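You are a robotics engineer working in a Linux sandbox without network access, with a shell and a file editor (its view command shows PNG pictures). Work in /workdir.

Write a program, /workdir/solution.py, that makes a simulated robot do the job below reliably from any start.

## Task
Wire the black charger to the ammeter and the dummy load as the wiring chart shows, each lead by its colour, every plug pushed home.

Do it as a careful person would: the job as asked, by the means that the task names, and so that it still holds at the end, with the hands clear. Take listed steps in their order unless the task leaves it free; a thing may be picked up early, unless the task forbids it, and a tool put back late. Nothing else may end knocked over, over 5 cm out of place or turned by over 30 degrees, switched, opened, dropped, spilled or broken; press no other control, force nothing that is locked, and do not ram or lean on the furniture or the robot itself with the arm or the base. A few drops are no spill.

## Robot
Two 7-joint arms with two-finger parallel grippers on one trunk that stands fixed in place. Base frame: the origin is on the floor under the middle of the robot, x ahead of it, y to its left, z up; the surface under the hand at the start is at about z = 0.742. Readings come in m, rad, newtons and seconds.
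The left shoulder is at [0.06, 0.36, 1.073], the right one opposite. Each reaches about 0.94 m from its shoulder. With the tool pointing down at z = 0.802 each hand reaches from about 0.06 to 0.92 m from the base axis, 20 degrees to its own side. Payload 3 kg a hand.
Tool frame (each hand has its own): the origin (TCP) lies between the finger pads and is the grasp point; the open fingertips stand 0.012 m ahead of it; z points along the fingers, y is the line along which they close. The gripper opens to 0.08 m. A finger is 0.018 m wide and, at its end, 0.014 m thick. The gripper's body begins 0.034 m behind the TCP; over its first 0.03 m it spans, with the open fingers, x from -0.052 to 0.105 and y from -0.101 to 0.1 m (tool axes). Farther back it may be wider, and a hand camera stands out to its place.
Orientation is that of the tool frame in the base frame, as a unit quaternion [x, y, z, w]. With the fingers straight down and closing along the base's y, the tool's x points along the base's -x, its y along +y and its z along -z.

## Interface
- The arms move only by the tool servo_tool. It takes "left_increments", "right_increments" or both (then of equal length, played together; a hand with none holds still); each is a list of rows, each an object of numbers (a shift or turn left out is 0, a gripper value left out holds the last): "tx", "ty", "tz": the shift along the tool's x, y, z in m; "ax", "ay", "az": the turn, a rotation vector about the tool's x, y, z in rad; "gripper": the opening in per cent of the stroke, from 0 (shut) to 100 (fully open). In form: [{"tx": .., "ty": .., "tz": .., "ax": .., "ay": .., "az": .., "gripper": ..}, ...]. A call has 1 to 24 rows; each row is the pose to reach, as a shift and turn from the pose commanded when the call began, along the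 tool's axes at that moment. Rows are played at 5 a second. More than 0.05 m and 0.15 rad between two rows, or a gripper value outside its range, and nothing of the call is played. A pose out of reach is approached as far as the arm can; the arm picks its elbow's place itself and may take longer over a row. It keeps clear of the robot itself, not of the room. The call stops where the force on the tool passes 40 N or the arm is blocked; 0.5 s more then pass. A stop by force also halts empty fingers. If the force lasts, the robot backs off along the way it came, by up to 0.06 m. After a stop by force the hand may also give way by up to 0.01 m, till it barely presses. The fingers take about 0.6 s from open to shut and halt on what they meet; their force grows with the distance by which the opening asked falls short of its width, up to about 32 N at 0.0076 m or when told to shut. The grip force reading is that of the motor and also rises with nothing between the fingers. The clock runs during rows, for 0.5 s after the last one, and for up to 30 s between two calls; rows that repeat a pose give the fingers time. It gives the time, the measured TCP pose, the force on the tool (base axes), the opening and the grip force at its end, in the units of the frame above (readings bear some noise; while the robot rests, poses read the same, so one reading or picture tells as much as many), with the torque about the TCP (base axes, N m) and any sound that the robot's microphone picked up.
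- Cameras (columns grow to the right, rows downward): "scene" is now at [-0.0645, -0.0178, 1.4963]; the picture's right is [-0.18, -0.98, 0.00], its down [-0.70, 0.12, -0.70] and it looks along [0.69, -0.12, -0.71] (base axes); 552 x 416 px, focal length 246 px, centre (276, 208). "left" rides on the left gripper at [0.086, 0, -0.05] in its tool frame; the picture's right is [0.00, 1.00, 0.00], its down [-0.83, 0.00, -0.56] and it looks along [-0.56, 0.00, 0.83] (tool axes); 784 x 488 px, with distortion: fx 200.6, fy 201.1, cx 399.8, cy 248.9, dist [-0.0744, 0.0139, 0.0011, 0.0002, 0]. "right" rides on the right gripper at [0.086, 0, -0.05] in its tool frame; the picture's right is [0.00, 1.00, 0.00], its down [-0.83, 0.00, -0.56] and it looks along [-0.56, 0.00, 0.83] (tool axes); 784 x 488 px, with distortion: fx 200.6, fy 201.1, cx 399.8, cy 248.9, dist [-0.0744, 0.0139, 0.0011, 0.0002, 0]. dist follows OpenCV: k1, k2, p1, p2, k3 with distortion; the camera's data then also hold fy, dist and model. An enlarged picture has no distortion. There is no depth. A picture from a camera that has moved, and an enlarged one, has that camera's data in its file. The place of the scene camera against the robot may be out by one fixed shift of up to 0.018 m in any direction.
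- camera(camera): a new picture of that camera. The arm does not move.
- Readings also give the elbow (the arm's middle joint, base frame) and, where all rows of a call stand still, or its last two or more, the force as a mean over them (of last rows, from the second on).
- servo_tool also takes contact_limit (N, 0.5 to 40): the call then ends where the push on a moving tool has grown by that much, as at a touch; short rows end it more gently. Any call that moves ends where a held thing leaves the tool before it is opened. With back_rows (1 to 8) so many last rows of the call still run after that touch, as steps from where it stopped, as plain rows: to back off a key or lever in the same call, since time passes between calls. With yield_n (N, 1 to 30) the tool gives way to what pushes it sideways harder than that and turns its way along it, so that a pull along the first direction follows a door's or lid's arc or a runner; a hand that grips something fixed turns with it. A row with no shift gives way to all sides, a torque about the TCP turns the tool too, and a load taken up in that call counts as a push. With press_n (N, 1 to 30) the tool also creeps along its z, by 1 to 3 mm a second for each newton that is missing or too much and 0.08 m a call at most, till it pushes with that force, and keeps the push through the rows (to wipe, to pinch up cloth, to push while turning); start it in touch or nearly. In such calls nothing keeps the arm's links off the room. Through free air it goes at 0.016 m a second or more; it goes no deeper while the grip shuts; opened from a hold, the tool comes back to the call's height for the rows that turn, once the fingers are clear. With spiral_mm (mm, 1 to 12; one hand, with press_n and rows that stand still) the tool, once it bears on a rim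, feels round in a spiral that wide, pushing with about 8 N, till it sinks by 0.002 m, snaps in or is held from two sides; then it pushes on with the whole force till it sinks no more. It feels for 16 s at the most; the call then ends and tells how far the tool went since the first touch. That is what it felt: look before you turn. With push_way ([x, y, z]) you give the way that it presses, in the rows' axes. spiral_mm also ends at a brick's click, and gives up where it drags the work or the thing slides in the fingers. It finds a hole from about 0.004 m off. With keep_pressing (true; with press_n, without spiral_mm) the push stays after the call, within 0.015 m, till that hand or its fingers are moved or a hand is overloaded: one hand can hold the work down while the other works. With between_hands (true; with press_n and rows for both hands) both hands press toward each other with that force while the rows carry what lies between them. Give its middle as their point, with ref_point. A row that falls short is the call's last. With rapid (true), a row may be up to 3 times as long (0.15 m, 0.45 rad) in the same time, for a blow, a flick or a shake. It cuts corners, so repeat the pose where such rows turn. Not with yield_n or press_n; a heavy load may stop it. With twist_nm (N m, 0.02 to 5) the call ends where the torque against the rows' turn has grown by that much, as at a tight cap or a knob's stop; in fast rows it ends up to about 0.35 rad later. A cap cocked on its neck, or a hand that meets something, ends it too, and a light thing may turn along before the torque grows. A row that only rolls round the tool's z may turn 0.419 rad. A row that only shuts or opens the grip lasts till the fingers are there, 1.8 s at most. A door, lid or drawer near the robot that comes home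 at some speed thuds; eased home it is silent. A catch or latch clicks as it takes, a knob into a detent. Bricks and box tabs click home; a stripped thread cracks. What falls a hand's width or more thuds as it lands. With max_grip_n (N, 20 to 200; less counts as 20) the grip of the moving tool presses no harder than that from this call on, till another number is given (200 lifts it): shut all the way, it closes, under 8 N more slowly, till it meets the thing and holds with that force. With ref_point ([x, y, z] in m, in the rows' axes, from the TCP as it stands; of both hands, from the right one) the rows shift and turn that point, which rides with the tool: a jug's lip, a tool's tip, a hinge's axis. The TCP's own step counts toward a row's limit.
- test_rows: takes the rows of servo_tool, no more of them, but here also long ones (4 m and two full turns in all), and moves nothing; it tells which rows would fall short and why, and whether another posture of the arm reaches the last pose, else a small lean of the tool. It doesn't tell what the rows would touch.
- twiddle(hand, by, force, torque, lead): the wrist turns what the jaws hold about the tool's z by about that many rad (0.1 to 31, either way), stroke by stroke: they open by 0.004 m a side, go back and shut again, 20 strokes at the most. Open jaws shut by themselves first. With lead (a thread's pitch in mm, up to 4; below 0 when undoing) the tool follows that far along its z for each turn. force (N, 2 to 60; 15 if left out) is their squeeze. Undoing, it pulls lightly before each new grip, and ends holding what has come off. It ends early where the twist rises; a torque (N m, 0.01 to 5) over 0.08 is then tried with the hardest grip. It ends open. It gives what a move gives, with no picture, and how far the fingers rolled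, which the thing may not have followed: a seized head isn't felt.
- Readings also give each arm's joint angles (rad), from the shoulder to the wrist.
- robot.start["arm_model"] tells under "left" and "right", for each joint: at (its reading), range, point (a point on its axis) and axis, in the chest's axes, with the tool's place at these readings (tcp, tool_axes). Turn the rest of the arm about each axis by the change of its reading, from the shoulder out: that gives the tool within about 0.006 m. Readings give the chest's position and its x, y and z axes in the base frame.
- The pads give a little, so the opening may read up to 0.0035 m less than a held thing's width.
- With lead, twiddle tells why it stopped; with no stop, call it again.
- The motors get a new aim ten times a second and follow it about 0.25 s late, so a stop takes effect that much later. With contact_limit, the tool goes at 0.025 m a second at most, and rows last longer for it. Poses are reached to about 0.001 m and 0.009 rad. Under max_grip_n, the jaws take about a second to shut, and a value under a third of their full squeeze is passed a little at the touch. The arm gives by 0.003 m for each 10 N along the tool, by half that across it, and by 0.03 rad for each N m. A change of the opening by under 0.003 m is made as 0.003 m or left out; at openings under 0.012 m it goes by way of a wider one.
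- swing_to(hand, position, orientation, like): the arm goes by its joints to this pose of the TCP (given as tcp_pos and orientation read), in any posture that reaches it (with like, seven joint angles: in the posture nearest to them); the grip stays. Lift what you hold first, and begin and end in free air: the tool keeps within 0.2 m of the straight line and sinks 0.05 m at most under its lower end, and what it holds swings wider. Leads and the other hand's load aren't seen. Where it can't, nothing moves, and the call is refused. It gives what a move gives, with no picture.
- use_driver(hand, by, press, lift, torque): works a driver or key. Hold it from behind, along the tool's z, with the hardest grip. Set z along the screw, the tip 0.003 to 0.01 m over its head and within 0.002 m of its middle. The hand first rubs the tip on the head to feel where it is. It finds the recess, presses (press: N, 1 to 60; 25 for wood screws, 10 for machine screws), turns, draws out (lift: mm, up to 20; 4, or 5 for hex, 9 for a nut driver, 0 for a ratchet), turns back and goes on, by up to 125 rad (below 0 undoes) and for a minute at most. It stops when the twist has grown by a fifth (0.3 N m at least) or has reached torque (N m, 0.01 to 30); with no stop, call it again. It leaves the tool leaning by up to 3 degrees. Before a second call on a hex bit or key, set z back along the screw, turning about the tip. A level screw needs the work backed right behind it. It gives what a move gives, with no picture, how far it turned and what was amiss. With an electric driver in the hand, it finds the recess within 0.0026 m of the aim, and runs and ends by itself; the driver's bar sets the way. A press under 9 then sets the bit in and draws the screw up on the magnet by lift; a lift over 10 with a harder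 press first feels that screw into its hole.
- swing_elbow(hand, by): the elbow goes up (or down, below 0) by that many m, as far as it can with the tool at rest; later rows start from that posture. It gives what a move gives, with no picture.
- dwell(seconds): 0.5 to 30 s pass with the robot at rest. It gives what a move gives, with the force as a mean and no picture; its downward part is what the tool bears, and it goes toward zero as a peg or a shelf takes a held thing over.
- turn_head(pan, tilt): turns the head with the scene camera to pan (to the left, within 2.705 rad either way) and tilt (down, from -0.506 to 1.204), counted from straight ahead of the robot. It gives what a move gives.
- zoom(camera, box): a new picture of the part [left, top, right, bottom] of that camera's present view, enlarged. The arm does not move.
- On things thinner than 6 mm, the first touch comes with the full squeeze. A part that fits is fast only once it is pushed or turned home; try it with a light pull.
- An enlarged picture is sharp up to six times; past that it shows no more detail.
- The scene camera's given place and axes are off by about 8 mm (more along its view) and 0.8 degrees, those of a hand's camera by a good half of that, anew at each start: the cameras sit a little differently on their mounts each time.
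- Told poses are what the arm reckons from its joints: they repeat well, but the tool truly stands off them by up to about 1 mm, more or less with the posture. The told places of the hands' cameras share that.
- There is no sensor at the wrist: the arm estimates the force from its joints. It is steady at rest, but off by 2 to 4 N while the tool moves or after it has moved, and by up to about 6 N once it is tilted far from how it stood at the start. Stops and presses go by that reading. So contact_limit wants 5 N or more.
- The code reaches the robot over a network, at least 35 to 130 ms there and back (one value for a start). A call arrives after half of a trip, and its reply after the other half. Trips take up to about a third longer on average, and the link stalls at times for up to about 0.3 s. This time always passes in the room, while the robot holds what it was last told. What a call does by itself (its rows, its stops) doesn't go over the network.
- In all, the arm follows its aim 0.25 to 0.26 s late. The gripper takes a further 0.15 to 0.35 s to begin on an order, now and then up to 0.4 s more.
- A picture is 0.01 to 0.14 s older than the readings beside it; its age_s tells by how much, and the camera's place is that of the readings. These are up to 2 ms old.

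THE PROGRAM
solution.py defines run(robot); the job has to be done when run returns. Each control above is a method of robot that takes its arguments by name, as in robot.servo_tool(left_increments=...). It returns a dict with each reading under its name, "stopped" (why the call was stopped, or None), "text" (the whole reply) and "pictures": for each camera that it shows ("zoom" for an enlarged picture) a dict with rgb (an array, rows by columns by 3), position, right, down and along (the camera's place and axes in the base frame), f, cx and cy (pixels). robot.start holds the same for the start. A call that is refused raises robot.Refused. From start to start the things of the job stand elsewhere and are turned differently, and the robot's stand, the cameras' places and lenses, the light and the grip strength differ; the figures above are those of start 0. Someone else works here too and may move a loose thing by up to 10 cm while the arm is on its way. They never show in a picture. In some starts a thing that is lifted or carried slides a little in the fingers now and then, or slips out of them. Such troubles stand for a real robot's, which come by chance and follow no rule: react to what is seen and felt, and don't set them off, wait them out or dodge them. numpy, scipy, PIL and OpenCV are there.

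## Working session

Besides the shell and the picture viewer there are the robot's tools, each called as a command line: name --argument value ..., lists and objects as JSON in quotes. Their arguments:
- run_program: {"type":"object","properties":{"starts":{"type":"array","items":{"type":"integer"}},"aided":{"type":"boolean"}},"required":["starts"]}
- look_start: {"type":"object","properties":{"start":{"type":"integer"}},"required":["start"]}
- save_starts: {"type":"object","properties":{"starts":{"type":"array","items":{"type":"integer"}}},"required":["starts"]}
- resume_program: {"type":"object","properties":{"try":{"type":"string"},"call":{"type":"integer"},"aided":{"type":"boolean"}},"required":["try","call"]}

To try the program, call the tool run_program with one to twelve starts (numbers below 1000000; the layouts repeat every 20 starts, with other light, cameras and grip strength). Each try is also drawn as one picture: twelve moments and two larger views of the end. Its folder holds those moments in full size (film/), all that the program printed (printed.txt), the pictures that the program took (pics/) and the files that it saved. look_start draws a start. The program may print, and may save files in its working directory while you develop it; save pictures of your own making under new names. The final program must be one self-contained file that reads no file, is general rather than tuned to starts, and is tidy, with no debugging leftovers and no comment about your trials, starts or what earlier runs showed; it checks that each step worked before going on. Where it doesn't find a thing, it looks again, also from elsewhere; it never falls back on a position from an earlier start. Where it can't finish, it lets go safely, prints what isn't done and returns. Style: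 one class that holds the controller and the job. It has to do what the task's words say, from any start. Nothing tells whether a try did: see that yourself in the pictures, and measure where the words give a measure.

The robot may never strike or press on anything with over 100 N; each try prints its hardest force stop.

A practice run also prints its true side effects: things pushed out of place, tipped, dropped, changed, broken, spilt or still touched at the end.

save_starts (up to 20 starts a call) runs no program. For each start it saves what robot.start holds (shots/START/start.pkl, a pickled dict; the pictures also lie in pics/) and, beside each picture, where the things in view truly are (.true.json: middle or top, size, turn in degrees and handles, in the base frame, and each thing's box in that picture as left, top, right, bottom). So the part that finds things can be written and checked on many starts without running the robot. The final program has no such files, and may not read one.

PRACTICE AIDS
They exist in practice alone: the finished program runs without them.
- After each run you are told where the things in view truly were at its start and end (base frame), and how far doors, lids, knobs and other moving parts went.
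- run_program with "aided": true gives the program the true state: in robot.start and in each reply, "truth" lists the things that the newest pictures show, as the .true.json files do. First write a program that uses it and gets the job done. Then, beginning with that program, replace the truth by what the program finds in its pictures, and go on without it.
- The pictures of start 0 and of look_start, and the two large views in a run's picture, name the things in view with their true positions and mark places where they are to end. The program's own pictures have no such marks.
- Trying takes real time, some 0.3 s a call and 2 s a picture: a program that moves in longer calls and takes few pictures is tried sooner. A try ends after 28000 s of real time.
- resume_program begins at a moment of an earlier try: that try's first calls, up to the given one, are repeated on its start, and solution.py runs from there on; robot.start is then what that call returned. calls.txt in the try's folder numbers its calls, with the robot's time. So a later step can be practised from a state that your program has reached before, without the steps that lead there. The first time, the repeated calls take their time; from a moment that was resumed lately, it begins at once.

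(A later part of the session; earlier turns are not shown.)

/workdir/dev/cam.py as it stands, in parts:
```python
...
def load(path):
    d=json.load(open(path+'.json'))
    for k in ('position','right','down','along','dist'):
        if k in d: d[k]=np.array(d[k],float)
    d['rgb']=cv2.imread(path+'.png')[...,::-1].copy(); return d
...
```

View /workdir/pics/s.png

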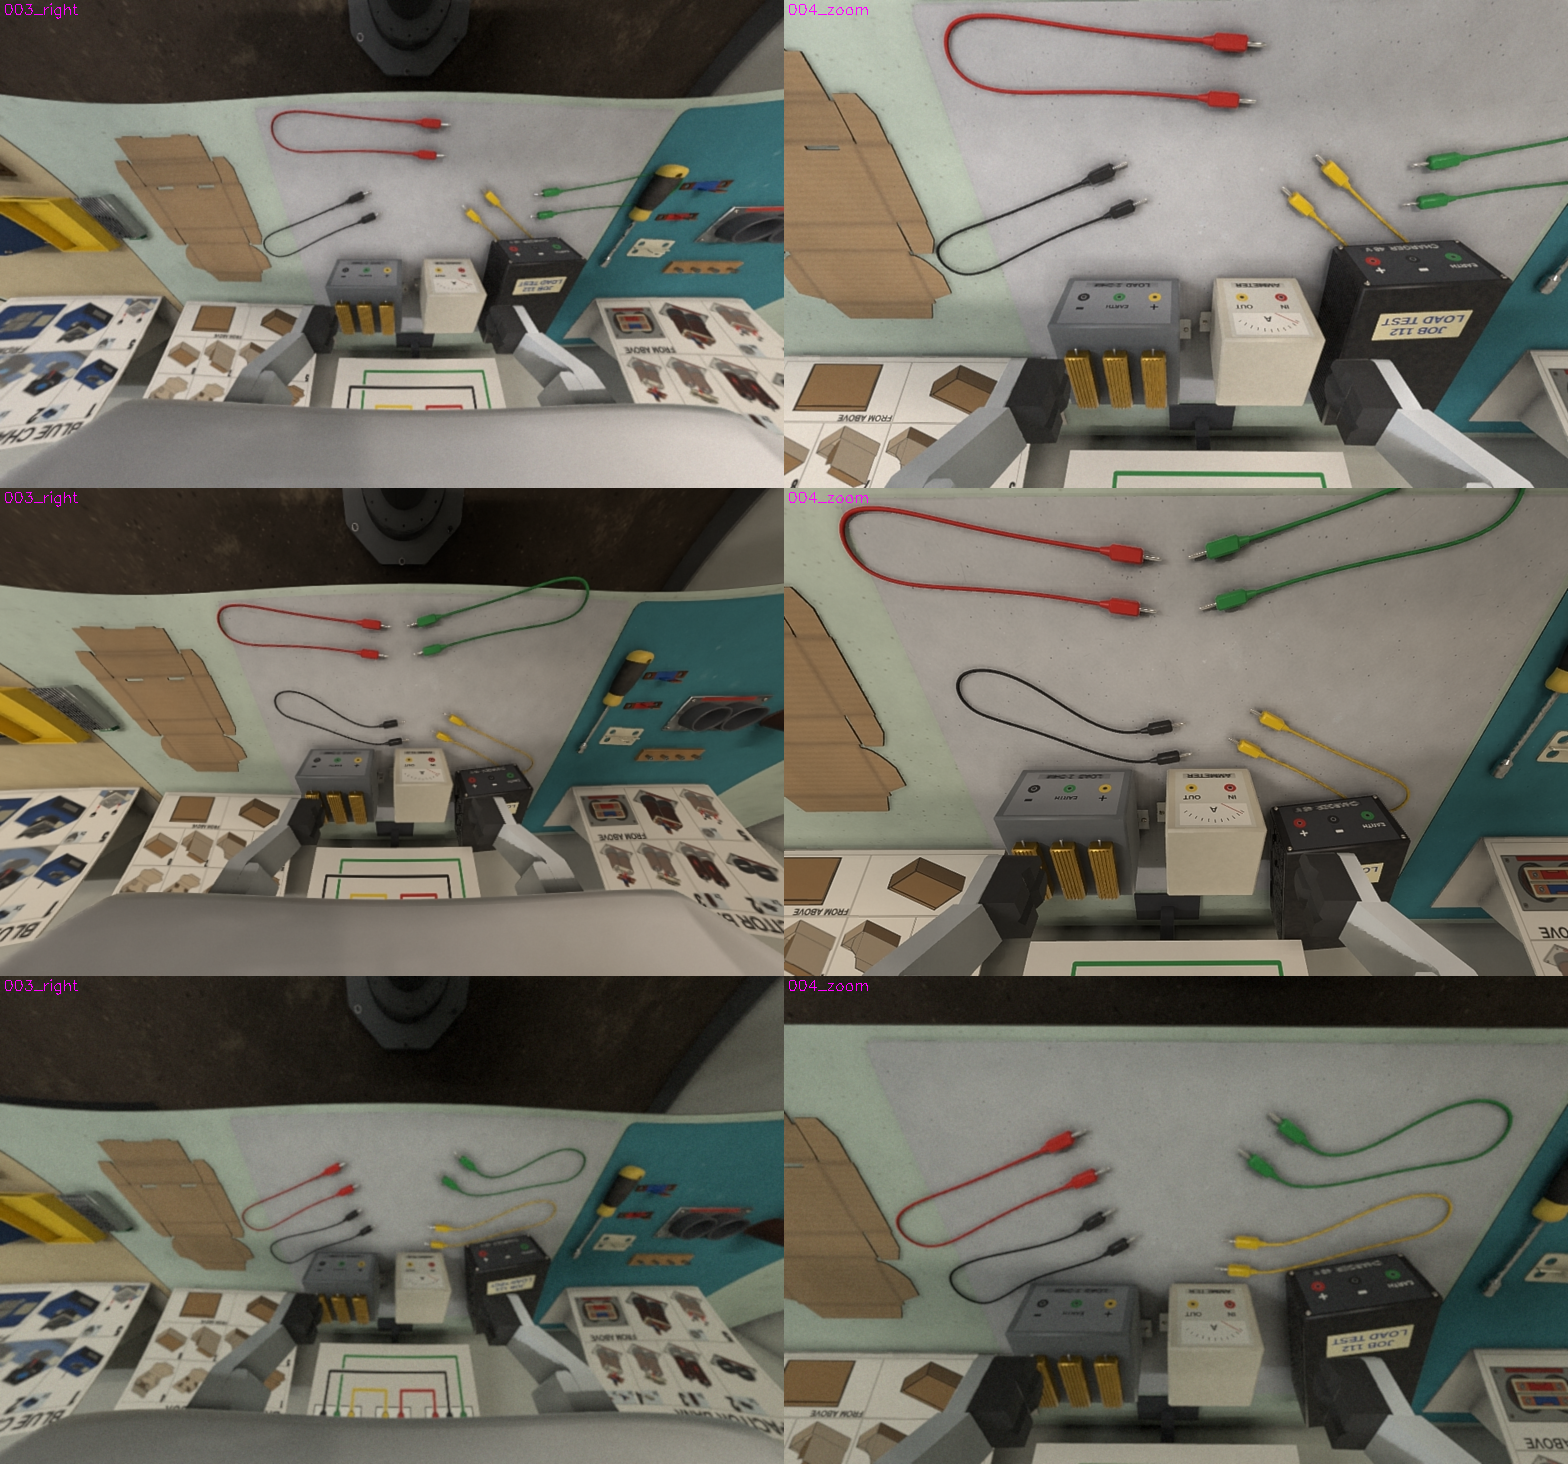

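```bash
cd /workdir; cat > dev/p_head.py <<'E'
"""Wires the charger to the ammeter and the dummy load with four banana leads."""
from types import SimpleNamespace as Rec

import cv2
import numpy as np
from scipy.optimize import least_squares
from scipy.spatial.transform import Rotation

rad = np.radians
UP = np.array([0.0, 0.0, 1.0])

TABLE = 0.742
SOCKET_HEIGHT = 0.042

# The wiring chart: every lead joins the two sockets of its own colour.
CHART = {
    "red": ("charger", "ammeter"),
    "yellow": ("ammeter", "load"),
    "black": ("charger", "load"),
    "green": ("charger", "load"),
}
# Width, depth and height of each case, and how far left of its middle the sockets sit.
DEVICES = {
    "charger": Rec(size=(0.150, 0.255, 0.089), sockets={"green": 0.044, "black": 0.0, "red": -0.044}),
    "ammeter": Rec(size=(0.106, 0.110, 0.112), sockets={"red": 0.024, "yellow": -0.024}),
    "load": Rec(size=(0.150, 0.130, 0.092), sockets={"yellow": 0.044, "green": 0.0, "black": -0.044}),
}
RING_RADIUS = 0.0075

# A plug is measured from its shoulder, the face that meets the panel.
PIN, BODY, TAIL, PLUG_HALF = 0.0155, 0.030, 0.0105, 0.0065

E
cat > dev/p_vision.py <<'E'
    # ------------------------------------------------------------------ pictures

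    def view_of(self, hand, picture):
        """A hand camera's picture with the pose that the arm tells for it."""
        axes = np.stack([picture[k] for k in ("right", "down", "along")], 1)
        return Rec(hand=hand, rgb=np.asarray(picture["rgb"], np.float32),
                   told_at=np.array(picture["position"], float), told_axes=Rotation.from_matrix(axes).as_matrix(),
                   focal=np.array([picture["f"], picture.get("fy", picture["f"])]),
                   centre=np.array([picture["cx"], picture["cy"]]),
                   dist=np.array(picture.get("dist", np.zeros(5)), float), opening=self.opening(hand))

    def eye(self, view, mount=None):
        """Place and axes of the camera, corrected by the measured error of its mount."""
        mount = self.mount[view.hand] if mount is None else mount
        return (view.told_at + view.told_axes @ mount[:3],
                view.told_axes @ Rotation.from_rotvec(mount[3:]).as_matrix())

    def project(self, view, points, mount=None):
        at, axes = self.eye(view, mount)
        q = (np.asarray(points, float) - at) @ axes
        depth = np.maximum(q[..., 2], 0.25 * np.hypot(q[..., 0], q[..., 1]) + 1e-6)
        x, y = q[..., 0] / depth, q[..., 1] / depth
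        k1, k2, p1, p2, k3 = view.dist
        r2 = x * x + y * y
        gain = 1 + r2 * (k1 + r2 * (k2 + r2 * k3))
        u = x * gain + 2 * p1 * x * y + p2 * (r2 + 2 * x * x)
        v = y * gain + p1 * (r2 + 2 * y * y) + 2 * p2 * x * y
        return np.stack([u, v], -1) * view.focal + view.centre - 0.5

    def point_at_height(self, view, pixel, z):
        at, axes = self.eye(view)
        flat = (np.asarray(pixel, float) + 0.5 - view.centre) / view.focal
        x, y = cv2.undistortPointsIter(flat.reshape(1, 1, 2), np.eye(3), view.dist, None, None, (3, 50, 1e-9))[0, 0]
        ray = axes @ [x, y, 1.0]
        return at + ray * (z - at[2]) / min(ray[2], -1e-3)

    def tool_in(self, view):
        """The tool's pose at the moment of a picture."""
        axes = view.told_axes @ self.nominal_axes[view.hand].T
        return view.told_at - axes @ self.nominal_at[view.hand], axes

    def own_parts(self, view):
        """Mask of the pixels that the hand's own fingers and body cover."""
        mask = np.zeros(view.rgb.shape[:2], np.uint8)
        at, axes = self.tool_in(view)
        half = view.opening / 2
        parts = [[(x, y, -0.034) for x in (-0.02, 0.02) for y in np.linspace(-0.1, 0.1, 9)]
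                 + [(0.03, y, -0.09) for y in (-0.1, 0, 0.1)]]
        for side in (-1, 1):
            parts.append([(x, side * (half + y), z) for x in (-0.011, 0.011) for y in (-0.001, 0.016) for z in (0.013, -0.012)])
            parts.append([(x, side * (half + y), z) for x in (-0.012, 0.012)
                          for y, z in ((0.004, -0.01), (0.017, -0.005), (0.004, -0.036), (0.03, -0.036))])
        for part in parts:
            outline = cv2.convexHull(np.round(self.project(view, at + np.array(part) @ axes.T)).astype(np.int32))
            cv2.fillConvexPoly(mask, outline, 1)
        return mask

    def sample(self, view, points):
        """The colours in which a grid of points appears, and which of the points are in sight."""
        pixels = self.project(view, points).astype(np.float32)
        rgb = cv2.remap(view.rgb, pixels, None, cv2.INTER_LINEAR, borderMode=cv2.BORDER_REPLICATE)
        hidden = cv2.remap(self.own_parts(view), pixels, None, cv2.INTER_NEAREST, borderValue=1)
        return rgb, hidden == 0

    def tint(self, view, rgb, colour):
        """How strongly each pixel has a lead's colour, from 0 to 1."""
        r, g, b = np.moveaxis(rgb * self.white[view.hand], -1, 0)
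        total = r + g + b + 25
        if colour == "red":
            strength = (r - np.maximum(g, b) - 0.8 * np.abs(g - b)) / total / 0.32
        elif colour == "yellow":
            strength = (np.minimum(r, 1.15 * g) - b - 2 * np.maximum(r - 1.4 * g, 0) - 2 * np.maximum(g - r, 0)) / total / 0.32
        else:
            strength = (g - np.maximum(r, b)) / total / 0.2
        return np.clip(strength, 0, 1)

    def balance_white(self, view):
        """Takes the grey mat under the hand as neutral."""
        at, _ = self.eye(view)
        grid = np.stack(np.meshgrid(np.linspace(0.38, 0.58, 60), at[1] + np.linspace(-0.15, 0.15, 60), TABLE), -1)[:, :, 0]
        rgb, seen = self.sample(view, grid)
        mat = np.median(rgb[seen], axis=0)
        self.white[view.hand] = np.clip(mat.mean() / mat, 0.8, 1.25).astype(np.float32)

    # ------------------------------------------------------------------ devices

    @staticmethod
    def heading(yaw):
        return np.array([np.cos(yaw), np.sin(yaw), 0.0])

    def socket(self, device, colour, place=None):
        """Middle of a socket's mouth; a device's place is x, y, z of its panel's middle and its yaw."""
        place = self.places[device] if place is None else place
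        return place[:3] + DEVICES[device].sockets[colour] * self.heading(place[3] + np.pi / 2)

    def ring_blobs(self, view, colour):
        """Points at socket height where a patch of about a ring's size and colour shows."""
        mask = (self.tint(view, cv2.GaussianBlur(view.rgb, (0, 0), 0.6), colour) > 0.4) & (self.own_parts(view) == 0)
        _, _, stats, centres = cv2.connectedComponentsWithStats(mask.astype(np.uint8))
        points = []
        for (_, _, width, _, area), centre in zip(stats[1:], centres[1:]):
            point = self.point_at_height(view, centre, TABLE + SOCKET_HEIGHT)
            across = np.linalg.norm(self.point_at_height(view, centre + [width, 0], point[2]) - point)
            if area >= 4 and 0.008 < across < 0.026 and 0.4 < point[0] < 1.0 and abs(point[1]) < 0.65:
                points.append(point)
        return points

    def find_ring(self, view, near, yaw, reach):
        """The best concentric pattern on a panel near a point: its middle and how clean it is (0 to 1)."""
        step = 0.0002 if reach < 0.006 else 0.0003
        side = self.heading(yaw + np.pi / 2)
        edge = int(0.0098 / step)
        ticks = np.arange(-int(reach / step) - edge, int(reach / step) + edge + 1) * step
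        rgb, seen = self.sample(view, near + ticks[None, :, None] * side + ticks[:, None, None] * UP)
        rgb = np.sqrt(rgb)
        radius = np.hypot(*np.mgrid[-edge:edge + 1, -edge:edge + 1]) * step

        def sums(image, kernel):
            return cv2.filter2D(image, -1, kernel.astype(np.float32))[edge:-edge, edge:-edge]

        disc = radius < 0.0098
        mean_part = (sums(rgb, disc) ** 2).sum(-1) / disc.sum()
        spread = sums((rgb ** 2).sum(-1), disc) - mean_part
        bounds = (0, 0.0021, 0.0031, RING_RADIUS, 0.0098)
        zones = [(radius >= a) & (radius < b) for a, b in zip(bounds, bounds[1:])]
        explained = sum((sums(rgb, zone) ** 2).sum(-1) / zone.sum() for zone in zones) - mean_part
        score = explained / (spread + 0.01 * disc.sum())
        score[sums((~seen).astype(np.float32), radius < RING_RADIUS) > 0.5] = 0
        row, col = np.unravel_index(score.argmax(), score.shape)
        if min(row, col) == 0 or max(row, col) == len(score) - 1:
            return near, 0.0

        def peak(a, b, c):
            return 0.5 * (a - c) / min(a - 2 * b + c, -1e-9)

        middle = (len(score) - 1) / 2
        across = col - middle + peak(*score[row, col - 1:col + 2])
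        up = row - middle + peak(*score[row - 1:row + 2, col])
        return near + step * (across * side + up * UP), float(score[row, col])

    def spot_device(self, view, device):
        """A device's place from the pattern of its coloured rings, or None."""
        sockets = DEVICES[device].sockets
        first, second = [c for c in sockets if c != "black"]
        best, best_score = None, 0.4
        for a in self.ring_blobs(view, first):
            for b in self.ring_blobs(view, second):
                yaw = np.arctan2(b[0] - a[0], a[1] - b[1])
                if abs(np.linalg.norm(a - b) - (sockets[first] - sockets[second])) > 0.007 or abs(yaw) > rad(45):
                    continue
                middle = (a + b) / 2 - (sockets[first] + sockets[second]) / 2 * self.heading(yaw + np.pi / 2)
                place = np.append(middle, yaw)
                score = min(self.find_ring(view, self.socket(device, c, place), yaw, 0.005)[1] for c in (first, second))
                if score > best_score:
                    best, best_score = place, score
        return best

    # ------------------------------------------------------------------ plugs

    @staticmethod
    def plug_solids():
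        """Corner points of a plug's body, tail and pin, with x along the pin."""
        def section(x, half, flat):
            return [(x, s * a, t * b) for s in (-1, 1) for t in (-1, 1) for a, b in ((half, flat), (flat, half))]

        body = (section(0, 0.0052, 0.0034) + section(-0.0014, PLUG_HALF, 0.0043)
                + section(0.0014 - BODY, PLUG_HALF, 0.0043) + section(-BODY, 0.0052, 0.0034))
        tail = section(-BODY, 0.004, 0.0017) + section(-BODY - TAIL, 0.0024, 0.001)
        pin = section(0, 0.002, 0.0008) + section(PIN, 0.002, 0.0008)
        return np.array(body), np.array(tail), np.array(pin)

    def outline_distance(self, view, solid, pixels):
        """How many pixels outside the outline of a convex solid each pixel lies (negative inside)."""
        corners = self.project(view, solid)
        hull = corners[cv2.convexHull(corners.astype(np.float32), returnPoints=False)[:, 0]]
        edges = np.roll(hull, -1, 0) - hull
        normals = np.stack([edges[:, 1], -edges[:, 0]], 1) / (np.linalg.norm(edges, axis=1, keepdims=True) + 1e-9)
        return (pixels @ normals.T - (hull * normals).sum(1)).max(1)

    def fit_plug(self, view, colour, pose_of, start, spread):
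        """Fits the plug's outline to a picture. pose_of maps the unknowns to the shoulder's place and the
        plug's axes; spread is how far each may stray. Gives the unknowns and the share that doesn't match."""
        solids = self.plug_solids()
        start, spread = np.array(start, float), np.array(spread, float)
        free = self.own_parts(view) == 0
        x, misfit = start, 1.0
        for blur in (0.0015, 0.0005):
            at, axes = pose_of(x)
            scale = view.focal[0] / max((at - self.eye(view)[0]) @ self.eye(view)[1][:, 2], 0.02)
            corners = self.project(view, at + np.vstack(solids) @ axes.T)
            low = np.maximum(corners.min(0) - 0.01 * scale, 0).astype(int)
            high = np.minimum(corners.max(0) + 0.01 * scale, np.array(free.shape[::-1]) - 1).astype(int)
            if (high - low).min() < 6:
                return start, 1.0
            patch = view.rgb[low[1]:high[1], low[0]:high[0]]
            soft = max(blur * scale, 0.6)
            shown = cv2.GaussianBlur(self.likeness(view, patch, colour), (0, 0), max(soft - 0.5, 0.3))
            stride = max(1, int(0.0004 * scale))
            pixels = np.stack(np.meshgrid(np.arange(low[0], high[0], stride), np.arange(low[1], high[1], stride)), -1).reshape(-1, 2)
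            body, tail, pin = (self.outline_distance(view, at + s @ axes.T, pixels) / scale for s in solids)
            cable = self.outline_distance(view, at + (solids[1] * [1, 1.5, 1.5] - [TAIL + 0.002, 0, 0]) @ axes.T, pixels) / scale
            near = np.minimum(body, tail)
            keep = (near < 0.0015 + 3 * blur) & ((np.minimum(pin, cable) > 0) | (near < 0)) & free[pixels[:, 1], pixels[:, 0]]
            pixels = pixels[keep]
            if (near[keep] < 0).sum() < 0.4 * (near < 0).sum() or len(pixels) < 20:
                return start, 1.0
            shown = shown[pixels[:, 1] - low[1], pixels[:, 0] - low[0]]

            def cover(x):
                at, axes = pose_of(x)
                outside = np.minimum(*(self.outline_distance(view, at + s @ axes.T, pixels) for s in solids[:2]))
                return 0.5 - 0.5 * np.tanh(outside / soft * 0.8)

            def residual(z):
                return np.append((cover(start + z * spread) - shown) * 30 / np.sqrt(len(shown)), 0.3 * z)

            x = start + spread * least_squares(residual, (x - start) / spread + 1e-3, jac=self.slope(residual), max_nfev=15).x
            misfit = np.abs(cover(x) - shown).sum() / (cover(x).sum() + 1e-6)
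        return x, float(misfit)

    @staticmethod
    def slope(function, step=0.01):
        """Jacobian of a function by forward differences of a fixed size."""
        def jacobian(z):
            here = function(z)
            return np.stack([(function(z + step * e) - here) / step for e in np.eye(len(z))], 1)
        return jacobian

    def likeness(self, view, rgb, colour, ground=None):
        """Like tint, but black too, which is judged against the brightness of the ground around it."""
        if colour != "black":
            return np.clip((self.tint(view, rgb, colour) - 0.15) / 0.7, 0, 1)
        light = (rgb * self.white[view.hand]).max(-1)
        ground = np.percentile(light, 65) if ground is None else ground
        return np.clip((0.62 - light / (ground + 1)) / 0.24, 0, 1).astype(np.float32)

    @staticmethod
    def plug_axes(yaw, pitch=0.0):
        return Rotation.from_euler("ZY", [yaw, -pitch]).as_matrix()

    def lying(self, x):
        """Pose of a plug on the bench from its shoulder's x and y and its yaw."""
        return np.array([x[0], x[1], TABLE + PLUG_HALF]), self.plug_axes(x[2])

    def find_plugs(self, view, colours, middle, half):
        """The plugs that lie on the bench within a rectangle, best first."""
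        step = 0.001
        xs, ys = (middle[k] + np.arange(-half[k], half[k], step) for k in (0, 1))
        grid = np.stack(np.meshgrid(xs, ys, TABLE + PLUG_HALF, indexing="ij"), -1)[:, :, 0]
        rgb, seen = self.sample(view, grid)
        for device in self.places:
            seen &= self.case_distance(device, grid) > 0.003
        light = cv2.GaussianBlur((rgb * self.white[view.hand]).max(-1), (0, 0), 1.5)
        ground = cv2.morphologyEx(light, cv2.MORPH_CLOSE, cv2.getStructuringElement(cv2.MORPH_ELLIPSE, (29, 29)))
        found = []
        for colour in colours:
            shown = self.likeness(view, rgb, colour, ground) * seen
            core = cv2.blur(shown, (9, 9))
            peaks = (core > 0.7) & (core >= cv2.dilate(core, np.ones((9, 9))))
            count, _, _, centres = cv2.connectedComponentsWithStats(cv2.dilate(peaks.astype(np.uint8), np.ones((3, 3))))
            guesses = sorted((self.match_plug(shown, col, row) for col, row in centres[1:count]), reverse=True)
            tried = []
            for score, row, col, yaw in guesses[:12]:
                centre = np.array([xs[0] + row * step, ys[0] + col * step, TABLE + PLUG_HALF])
                if score < 0.45 or any(np.linalg.norm(centre - other) < 0.011 for other in tried):
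                    continue
                tried.append(centre)
                fits = [self.fit_plug(view, colour, self.lying, [*(centre + BODY / 2 * self.heading(a))[:2], a], [0.005, 0.005, 0.3])
                        for a in (yaw, yaw + np.pi)]
                x, misfit = min(fits, key=lambda fit: fit[1])
                if misfit < 0.45:
                    found.append(Rec(colour=colour, at=self.lying(x)[0], yaw=self.wrap(x[2]), misfit=misfit))
        return sorted(found, key=lambda plug: plug.misfit)

    @staticmethod
    def match_plug(shown, col, row):
        """Best place and yaw of a plug's body near a cell of a top view in millimetres, with its score."""
        along, across = np.meshgrid(np.arange(-34, 35), np.arange(-19, 20), indexing="ij")
        a, b = along[10:-10, 4:-4], np.abs(across[10:-10, 4:-4])
        inside = (np.abs(a) <= 13) & (b <= 5)
        outside = ((b >= 11) & (np.abs(a) <= 18)) | ((np.abs(a) >= 20) & (b >= 5) & (b <= 8))
        kernel = (inside / inside.sum() - outside / outside.sum()).astype(np.float32)
        best = (-1.0, row, col, 0.0)
        for yaw in rad(np.arange(0, 180, 7.5)):
            c, s = np.cos(yaw), np.sin(yaw)
            turned = cv2.remap(shown, (col + s * along + c * across).astype(np.float32),
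                               (row + c * along - s * across).astype(np.float32), cv2.INTER_LINEAR)
            _, score, _, (j, i) = cv2.minMaxLoc(cv2.matchTemplate(turned, kernel, cv2.TM_CCORR))
            best = max(best, (score, row + c * (i - 10) - s * (j - 4), col + s * (i - 10) + c * (j - 4), yaw))
        return best

    @staticmethod
    def wrap(angle):
        return (angle + np.pi) % (2 * np.pi) - np.pi

    @staticmethod
    def box_distance(points, middle, yaw, half):
        """Distance of points from an upright box (negative inside)."""
        c, s = np.cos(yaw), np.sin(yaw)
        over = np.abs((points - middle) @ np.array([[c, -s, 0], [s, c, 0], [0, 0, 1]])) - half
        return np.linalg.norm(np.maximum(over, 0), axis=-1) + np.minimum(over.max(-1), 0)

    def case_distance(self, device, points):
        width, depth, height = DEVICES[device].size
        place = self.places[device]
        middle = np.append(place[:2], TABLE) + depth / 2 * self.heading(place[3])
        return self.box_distance(points, middle, place[3], np.array([depth / 2, width / 2, height]))

E
cat > dev/t_vis.py <<'E'
import sys,pickle,json,time
sys.path.insert(0,'/workdir/dev')
src=open('/workdir/dev/p_head.py').read()+"class Job:\n"+open('/workdir/dev/p_vision.py').read()
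exec(src)
np.set_printoptions(precision=4,suppress=True,linewidth=200)
def mk(s):
    st=pickle.load(open(f'/workdir/shots/{s%20}/start.pkl','rb'))
    j=Job(); j.mount={h:np.zeros(6) for h in('left','right')}; j.white={h:np.ones(3,np.float32) for h in j.mount}; j.opening=lambda h:0.08; j.places={}
    j.nominal_axes={};j.nominal_at={}
    for h in j.mount:
        v=j.view_of(h,st['pictures'][h]); R=Rotation.from_quat(st[h+'_orientation']).as_matrix()
        j.nominal_axes[h]=R.T@v.told_axes; j.nominal_at[h]=R.T@(v.told_at-st[h+'_tcp_pos'])
    return j,st
def truth(s):
    seen={}
    for c in ['scene','left','right']:
        for t in json.load(open(f'/workdir/shots/{s}/pics/000_{c}.true.json'))['things']: seen[(t['name'],tuple(t.get('centre',[])))]=t
    return list(seen.values())
if __name__=='__main__':
  for s in range(20):
    j,st=mk(s); t0=time.time()
    print('--',s,j.nominal_at['left'],j.nominal_axes['left'][:,2]) if s<2 else print('--',s,end=' ')
    V=[j.view_of(h,st['pictures'][h]) for h in j.mount]
    for v in V: j.balance_white(v)
    for d in DEVICES:
        for v in V:
            p=j.spot_device(v,d)
            if p is not None: j.places[d]=p; break
        print(d[0], '%.3f %.3f %.0f'%(p[0],p[1],np.degrees(p[3])) if p is not None else None,end=' | ')
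    T=[t for t in truth(s) if 'banana' in t['name']]
    for v in V:
        F=j.find_plugs(v,list(CHART),(0.5,0.05),(0.3,0.55)); ok=0; bad=[]
        for f in F:
            c=f.at-0.0125*j.heading(f.yaw); e=min(np.linalg.norm(c-t['centre']) for t in T if t['name'].startswith(f.colour))
            if e<0.014 and (np.sin(f.yaw)>0)==(f.colour in('red','black')): ok+=1
            else: bad.append((f.colour[0],c[:2].round(2).tolist(),round(float(e),3),round(f.misfit,2)))
        print(v.hand[0],ok,bad,end=' ')
    print('%.1fs'%(time.time()-t0))
E
python3 dev/t_vis.py
```

```text
-- 0 [ 0.0857 -0.0002 -0.0506] [-0.5623 -0.0003  0.827 ]
c 0.764 0.096 11 | a None | l None | l 8 [('r', [0.64, 0.4], 0.615, 0.31), ('b', [0.34, 0.13], 0.368, 0.31), ('y', [0.55, 0.32], 0.358, 0.35), ('b', [0.44, -0.5], 0.396, 0.38), ('b', [0.31, 0.1], 0.363, 0.39), ('b', [0.44, -0.46], 0.361, 0.39), ('b', [0.44, -0.43], 0.34, 0.43)] r 4 [('y', [0.62, -0.01], 0.017, 0.1), ('y', [0.67, 0.0], 0.017, 0.11), ('g', [0.5, 0.02], 0.021, 0.16), ('y', [0.63, 0.35], 0.364, 0.21), ('g', [0.54, 0.03], 0.021, 0.22), ('y', [0.63, 0.36], 0.371, 0.23), ('b', [0.35, -0.26], 0.277, 0.3)] 2.8s
-- 1 [ 0.0861 -0.0003 -0.0501] [-0.563  -0.0022  0.8265]
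c 0.697 0.100 7 | a 0.704 -0.074 -0 | l 0.701 -0.256 1 | l 8 [('r', [0.59, 0.39], 0.565, 0.27), ('b', [0.39, 0.09], 0.356, 0.3), ('b', [0.37, 0.16], 0.422, 0.32), ('b', [0.39, 0.2], 0.444, 0.33), ('b', [0.39, 0.12], 0.377, 0.36), ('y', [0.5, 0.31], 0.393, 0.36), ('b', [0.35, 0.11], 0.396, 0.39), ('b', [0.35, 0.11], 0.389, 0.42), ('y', [0.58, 0.31], 0.383, 0.43)] r 8 [('y', [0.49, 0.32], 0.401, 0.23), ('y', [0.49, 0.31], 0.388, 0.25), ('y', [0.57, 0.31], 0.38, 0.26), ('b', [0.53, 0.29], 0.501, 0.27), ('b', [0.53, 0.29], 0.501, 0.27), ('r', [0.59, 0.37], 0.546, 0.3), ('y', [0.57, 0.3], 0.375, 0.35), ('b', [0.39, 0.16], 0.416, 0.35), ('b', [0.39, -0.19], 0.197, 0.36), ('b', [0.34, -0.21], 0.242, 0.44)] 4.7s
-- 2 c None | a None | l None | l 8 [('r', [0.54, 0.5], 0.553, 0.17), ('y', [0.44, 0.42], 0.332, 0.32), ('y', [0.79, -0.35], 0.494, 0.38), ('y', [0.77, -0.22], 0.367, 0.41), ('y', [0.79, -0.22], 0.377, 0.41), ('y', [0.52, 0.42], 0.309, 0.41), ('y', [0.8, -0.22], 0.384, 0.45)] r 8 [('b', [0.67, 0.15], 0.195, 0.34), ('b', [0.68, 0.19], 0.234, 0.35), ('b', [0.7, 0.22], 0.272, 0.36), ('y', [0.79, -0.03], 0.232, 0.42), ('y', [0.79, -0.14], 0.313, 0.43)] 3.3s
-- 3 c 0.671 0.136 10 | a None | l None | l 8 [('b', [0.39, -0.32], 0.35, 0.22), ('r', [0.59, 0.45], 0.55, 0.24), ('b', [0.39, 0.04], 0.256, 0.28), ('y', [0.49, 0.37], 0.33, 0.34), ('b', [0.37, 0.17], 0.338, 0.35), ('b', [0.38, 0.16], 0.325, 0.37), ('y', [0.58, 0.36], 0.312, 0.4), ('r', [0.39, -0.27], 0.193, 0.45)] r 8 [('y', [0.5, 0.39], 0.355, 0.25), ('y', [0.58, 0.38], 0.326, 0.27), ('r', [0.59, 0.45], 0.551, 0.29), ('b', [0.53, 0.36], 0.429, 0.29), ('y', [0.49, 0.38], 0.345, 0.3), ('b', [0.38, -0.31], 0.351, 0.32), ('r', [0.38, -0.26], 0.19, 0.4), ('r', [0.38, -0.28], 0.209, 0.41), ('r', [0.38, -0.33], 0.254, 0.42), ('r',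 [0.37, -0.3], 0.229, 0.44)] 3.8s
-- 4 c None | a None | l None | l 5 [('r', [0.44, 0.41], 0.642, 0.14), ('r', [0.75, 0.52], 0.839, 0.28), ('b', [0.47, -0.22], 0.012, 0.28), ('y', [0.74, -0.29], 0.399, 0.35), ('y', [0.64, -0.42], 0.459, 0.37), ('y', [0.74, -0.29], 0.402, 0.41), ('y', [0.65, -0.28], 0.336, 0.43)] r 8 [('y', [0.43, 0.31], 0.309, 0.14), ('r', [0.75, 0.54], 0.855, 0.37)] 3.9s
-- 5 c None | a None | l None | l 7 [('r', [0.49, 0.45], 0.62, 0.14), ('y', [0.39, 0.37], 0.332, 0.32), ('r', [0.79, 0.54], 0.813, 0.34), ('y', [0.79, -0.29], 0.424, 0.39), ('y', [0.79, -0.24], 0.388, 0.42), ('r', [0.47, 0.59], 0.759, 0.43), ('y', [0.47, 0.37], 0.314, 0.43), ('y', [0.7, -0.23], 0.326, 0.44)] r 7 [('b', [0.78, 0.21], 0.453, 0.36), ('y', [0.79, -0.13], 0.315, 0.43), ('y', [0.79, -0.19], 0.352, 0.43), ('y', [0.79, -0.19], 0.356, 0.44), ('y', [0.79, -0.08], 0.293, 0.44)] 3.7s
-- 6 c 0.577 0.237 -0 | a None | l None | l 8 [('r', [0.5, 0.54], 0.506, 0.16), ('y', [0.4, 0.46], 0.391, 0.28), ('y', [0.48, 0.47], 0.383, 0.39), ('y', [0.79, -0.16], 0.361, 0.39), ('y', [0.72, -0.16], 0.313, 0.4), ('y', [0.79, -0.3], 0.462, 0.41), ('y', [0.79, -0.18], 0.368, 0.43)] r 6 [('y', [0.79, -0.03], 0.282, 0.4), ('y', [0.79, -0.14], 0.343, 0.42), ('y', [0.69, -0.09], 0.239, 0.43), ('y', [0.78, -0.02], 0.269, 0.44), ('y', [0.69, -0.02], 0.195, 0.44), ('y', [0.79, -0.09], 0.318, 0.44), ('y', [0.69, -0.15], 0.284, 0.45)] 3.9s
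-- 7 c 0.732 0.195 3 | a 0.708 0.025 0 | l 0.708 -0.151 0 | l 8 [('r', [0.59, 0.49], 0.647, 0.29), ('y', [0.5, 0.42], 0.439, 0.36), ('b', [0.32, 0.23], 0.393, 0.38), ('b', [0.31, 0.17], 0.363, 0.43), ('b', [0.3, 0.19], 0.38, 0.44), ('b', [0.3, 0.18], 0.377, 0.44)] r 8 [('y', [0.5, 0.42], 0.441, 0.21), ('y', [0.58, 0.43], 0.452, 0.26), ('r', [0.6, 0.49], 0.645, 0.26), ('b', [0.54, 0.41], 0.446, 0.27), ('b', [0.54, 0.41], 0.446, 0.29), ('y', [0.59, 0.43], 0.452, 0.29)] 3.5s
-- 8 c None | a None | l None | l 6 [('r', [0.54, 0.54], 0.535, 0.12), ('b', [0.51, -0.12], 0.014, 0.28), ('y', [0.44, 0.46], 0.328, 0.33), ('y', [0.75, -0.18], 0.354, 0.4), ('y', [0.79, -0.17], 0.376, 0.4), ('y', [0.53, 0.45], 0.316, 0.43)] r 7 [('b', [0.5, 0.46], 0.555, 0.18), ('y', [0.53, 0.49], 0.348, 0.22), ('g', [0.54, 0.27], 0.017, 0.26), ('y', [0.53, 0.48], 0.343, 0.34), ('b', [0.8, 0.29], 0.449, 0.35), ('b', [0.34, -0.07], 0.171, 0.37), ('y', [0.78, 0.02], 0.253, 0.38), ('y', [0.79, -0.11], 0.328, 0.4), ('y', [0.79, -0.11], 0.329, 0.41), ('y', [0.79, -0.04], 0.288, 0.44), ('y', [0.8, 0.01], 0.271, 0.44), ('b', [0.34, -0.15], 0.172, 0.45)] 3.7s
-- 9 c 0.691 0.309 9 | a None | l 0.706 -0.049 -1 | l 8 [('b', [0.39, 0.3], 0.358, 0.22), ('r', [0.59, 0.6], 0.642, 0.26), ('y', [0.49, 0.52], 0.356, 0.35), ('y', [0.57, 0.51], 0.328, 0.42)] r 8 [('r', [0.6, 0.61], 0.659, 0.18), ('b', [0.53, 0.52], 0.491, 0.21), ('y', [0.58, 0.54], 0.346, 0.23), ('b', [0.39, -0.01], 0.247, 0.24), ('b', [0.55, 0.52], 0.491, 0.3), ('y', [0.58, 0.53], 0.341, 0.32)] 3.4s
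-- 10 c 0.675 0.227 13 | a None | l None | l 8 [('r', [0.55, 0.54], 0.57, 0.18), ('y', [0.45, 0.46], 0.295, 0.32), ('y', [0.78, -0.3], 0.517, 0.32), ('y', [0.78, -0.16], 0.393, 0.38), ('y', [0.79, -0.16], 0.401, 0.39), ('y', [0.53, 0.46], 0.285, 0.44), ('y', [0.8, -0.17], 0.406, 0.45)] r 8 [('y', [0.79, 0.01], 0.276, 0.41), ('y', [0.79, -0.1], 0.35, 0.42), ('y', [0.75, -0.04], 0.284, 0.42), ('y', [0.8, -0.05], 0.32, 0.43)] 3.4s
-- 11 c 0.670 0.106 -15 | a None | l None | l 8 [('y', [0.46, 0.42], 0.51, 0.37), ('y', [0.54, 0.38], 0.463, 0.37), ('r', [0.54, 0.4], 0.561, 0.38), ('y', [0.79, -0.47], 0.448, 0.38), ('y', [0.79, -0.32], 0.335, 0.39), ('r', [0.52, 0.54], 0.695, 0.43), ('r', [0.52, 0.56], 0.723, 0.43), ('r', [0.52, 0.58], 0.737, 0.44)] r 5 [('y', [0.49, -0.07], 0.014, 0.08), ('g', [0.4, 0.07], 0.018, 0.19), ('g', [0.45, 0.06], 0.017, 0.19), ('y', [0.8, -0.2], 0.273, 0.38), ('b', [0.33, -0.21], 0.246, 0.38), ('y', [0.8, -0.26], 0.3, 0.38), ('y', [0.53, 0.42], 0.505, 0.39), ('y', [0.53, 0.41], 0.493, 0.39), ('y', [0.8, -0.14], 0.254, 0.41)] 3.6s
-- 12 c None | a None | l None | l 8 [('r', [0.59, 0.6], 0.623, 0.27), ('b', [0.34, 0.28], 0.268, 0.34), ('b', [0.32, 0.22], 0.252, 0.35), ('y', [0.49, 0.51], 0.289, 0.35), ('b', [0.35, 0.27], 0.264, 0.37), ('b', [0.32, 0.23], 0.262, 0.39), ('y', [0.57, 0.51], 0.279, 0.43)] r 8 [('y', [0.48, 0.51], 0.285, 0.2), ('y', [0.56, 0.51], 0.277, 0.25), ('y', [0.57, 0.52], 0.281, 0.26), ('b', [0.52, 0.5], 0.397, 0.26), ('b', [0.53, 0.5], 0.396, 0.26), ('r', [0.58, 0.58], 0.607, 0.32), ('r', [0.75, 0.26], 0.321, 0.36), ('b', [0.34, -0.06], 0.253, 0.4)] 3.2s
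-- 13 c 0.710 0.194 8 | a None | l None | l 8 [('r', [0.54, 0.5], 0.575, 0.19), ('b', [0.34, 0.17], 0.326, 0.3), ('y', [0.44, 0.42], 0.354, 0.35), ('b', [0.34, 0.24], 0.374, 0.38), ('y', [0.53, 0.42], 0.335, 0.4), ('y', [0.79, -0.32], 0.43, 0.4), ('y', [0.79, -0.2], 0.321, 0.42), ('y', [0.79, -0.21], 0.332, 0.42), ('y', [0.78, -0.2], 0.313, 0.43)] r 8 [('y', [0.79, -0.11], 0.248, 0.43), ('y', [0.8, -0.18], 0.304, 0.44)] 3.5s
-- 14 c 0.628 0.121 13 | a None | l 0.657 -0.202 0 | l 8 [('r', [0.55, 0.45], 0.576, 0.19), ('b', [0.35, 0.11], 0.269, 0.26), ('y', [0.45, 0.37], 0.317, 0.33), ('b', [0.35, 0.1], 0.262, 0.36), ('y', [0.53, 0.36], 0.315, 0.38), ('b', [0.35, 0.17], 0.316, 0.38), ('y', [0.8, -0.35], 0.467, 0.42), ('y', [0.79, -0.24], 0.381, 0.42), ('y', [0.8, -0.24], 0.378, 0.44), ('y', [0.8, -0.29], 0.419, 0.44)] r 8 [('b', [0.81, -0.18], 0.239, 0.29), ('y', [0.8, -0.09], 0.29, 0.43), ('y', [0.79, -0.1], 0.285, 0.44)] 3.9s
-- 15 c 0.719 0.131 12 | a 0.701 -0.027 -0 | l 0.701 -0.201 -1 | l 8 [('r', [0.6, 0.45], 0.519, 0.15), ('y', [0.49, 0.37], 0.36, 0.3), ('y', [0.58, 0.37], 0.335, 0.41), ('r', [0.58, 0.61], 0.672, 0.44)] r 8 [('b', [0.54, 0.36], 0.524, 0.26), ('b', [0.51, 0.36], 0.526, 0.27), ('y', [0.49, 0.37], 0.359, 0.28), ('y', [0.58, 0.38], 0.342, 0.28), ('b', [0.52, 0.36], 0.525, 0.3), ('r', [0.59, 0.45], 0.511, 0.31), ('b', [0.32, -0.17], 0.23, 0.38), ('b', [0.75, 0.25], 0.462, 0.43), ('b', [0.28, -0.19], 0.273, 0.44)] 3.1s
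-- 16 c 0.650 0.144 19 | a 0.700 -0.032 -0 | l None | l 8 [('b', [0.35, 0.12], 0.366, 0.21), ('r', [0.59, 0.44], 0.529, 0.24), ('b', [0.39, 0.15], 0.365, 0.35), ('y', [0.49, 0.36], 0.346, 0.36), ('b', [0.39, 0.12], 0.338, 0.37), ('y', [0.57, 0.36], 0.327, 0.4), ('g', [0.39, 0.2], 0.159, 0.42), ('b', [0.39, 0.08], 0.316, 0.42), ('g', [0.38, 0.21], 0.175, 0.43), ('g', [0.36, 0.23], 0.195, 0.45)] r 8 [('b', [0.54, 0.36], 0.472, 0.27), ('y', [0.59, 0.38], 0.346, 0.27), ('y', [0.5, 0.38], 0.36, 0.27), ('r', [0.6, 0.45], 0.541, 0.28), ('y', [0.5, 0.39], 0.37, 0.3), ('b', [0.33, -0.09], 0.303, 0.34), ('b', [0.31, -0.15], 0.329, 0.37), ('r', [0.39, -0.26], 0.205, 0.4), ('b', [0.67, 0.26], 0.354, 0.42), ('r', [0.38, -0.27], 0.211, 0.43), ('r', [0.59, 0.61], 0.695, 0.44), ('r', [0.39, -0.32], 0.261, 0.44)] 5.2s
-- 17 c 0.660 0.202 13 | a 0.703 0.031 0 | l 0.704 -0.141 0 | l 8 [('r', [0.59, 0.49], 0.614, 0.28), ('y', [0.5, 0.41], 0.373, 0.35), ('y', [0.58, 0.41], 0.353, 0.42)] r 8 [('b', [0.52, 0.42], 0.523, 0.25), ('y', [0.58, 0.43], 0.372, 0.29), ('y', [0.5, 0.43], 0.392, 0.29), ('r', [0.59, 0.5], 0.625, 0.33), ('y', [0.5, 0.44], 0.394, 0.33)] 2.9s
-- 18 c 0.586 0.155 -2 | a None | l None | l 8 [('r', [0.44, 0.45], 0.647, 0.16), ('y', [0.34, 0.38], 0.328, 0.29), ('r', [0.77, 0.54], 0.853, 0.32), ('y', [0.77, -0.25], 0.413, 0.38), ('y', [0.42, 0.37], 0.306, 0.39), ('y', [0.68, -0.25], 0.359, 0.4)] r 7 [('r', [0.76, 0.61], 0.91, 0.26), ('y', [0.67, -0.19], 0.303, 0.43), ('y', [0.67, -0.25], 0.349, 0.44), ('y', [0.67, -0.24], 0.339, 0.45), ('y', [0.66, -0.12], 0.242, 0.45)] 3.5s
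-- 19 c 0.668 0.179 14 | a None | l None | l 8 [('b', [0.34, 0.13], 0.324, 0.25), ('r', [0.54, 0.49], 0.645, 0.27), ('b', [0.34, 0.17], 0.353, 0.32), ('y', [0.44, 0.41], 0.473, 0.35), ('b', [0.29, 0.15], 0.364, 0.39), ('b', [0.34, 0.12], 0.309, 0.39), ('y', [0.79, -0.3], 0.31, 0.41), ('y', [0.78, -0.18], 0.208, 0.42), ('y', [0.79, -0.18], 0.213, 0.43)] r 6 [('y', [0.77, -0.06], 0.143, 0.38), ('b', [0.49, -0.35], 0.237, 0.41), ('y', [0.8, -0.07], 0.169, 0.43), ('y', [0.8, -0.19], 0.225, 0.44), ('y', [0.79, -0.12], 0.181, 0.44)] 3.5s
```

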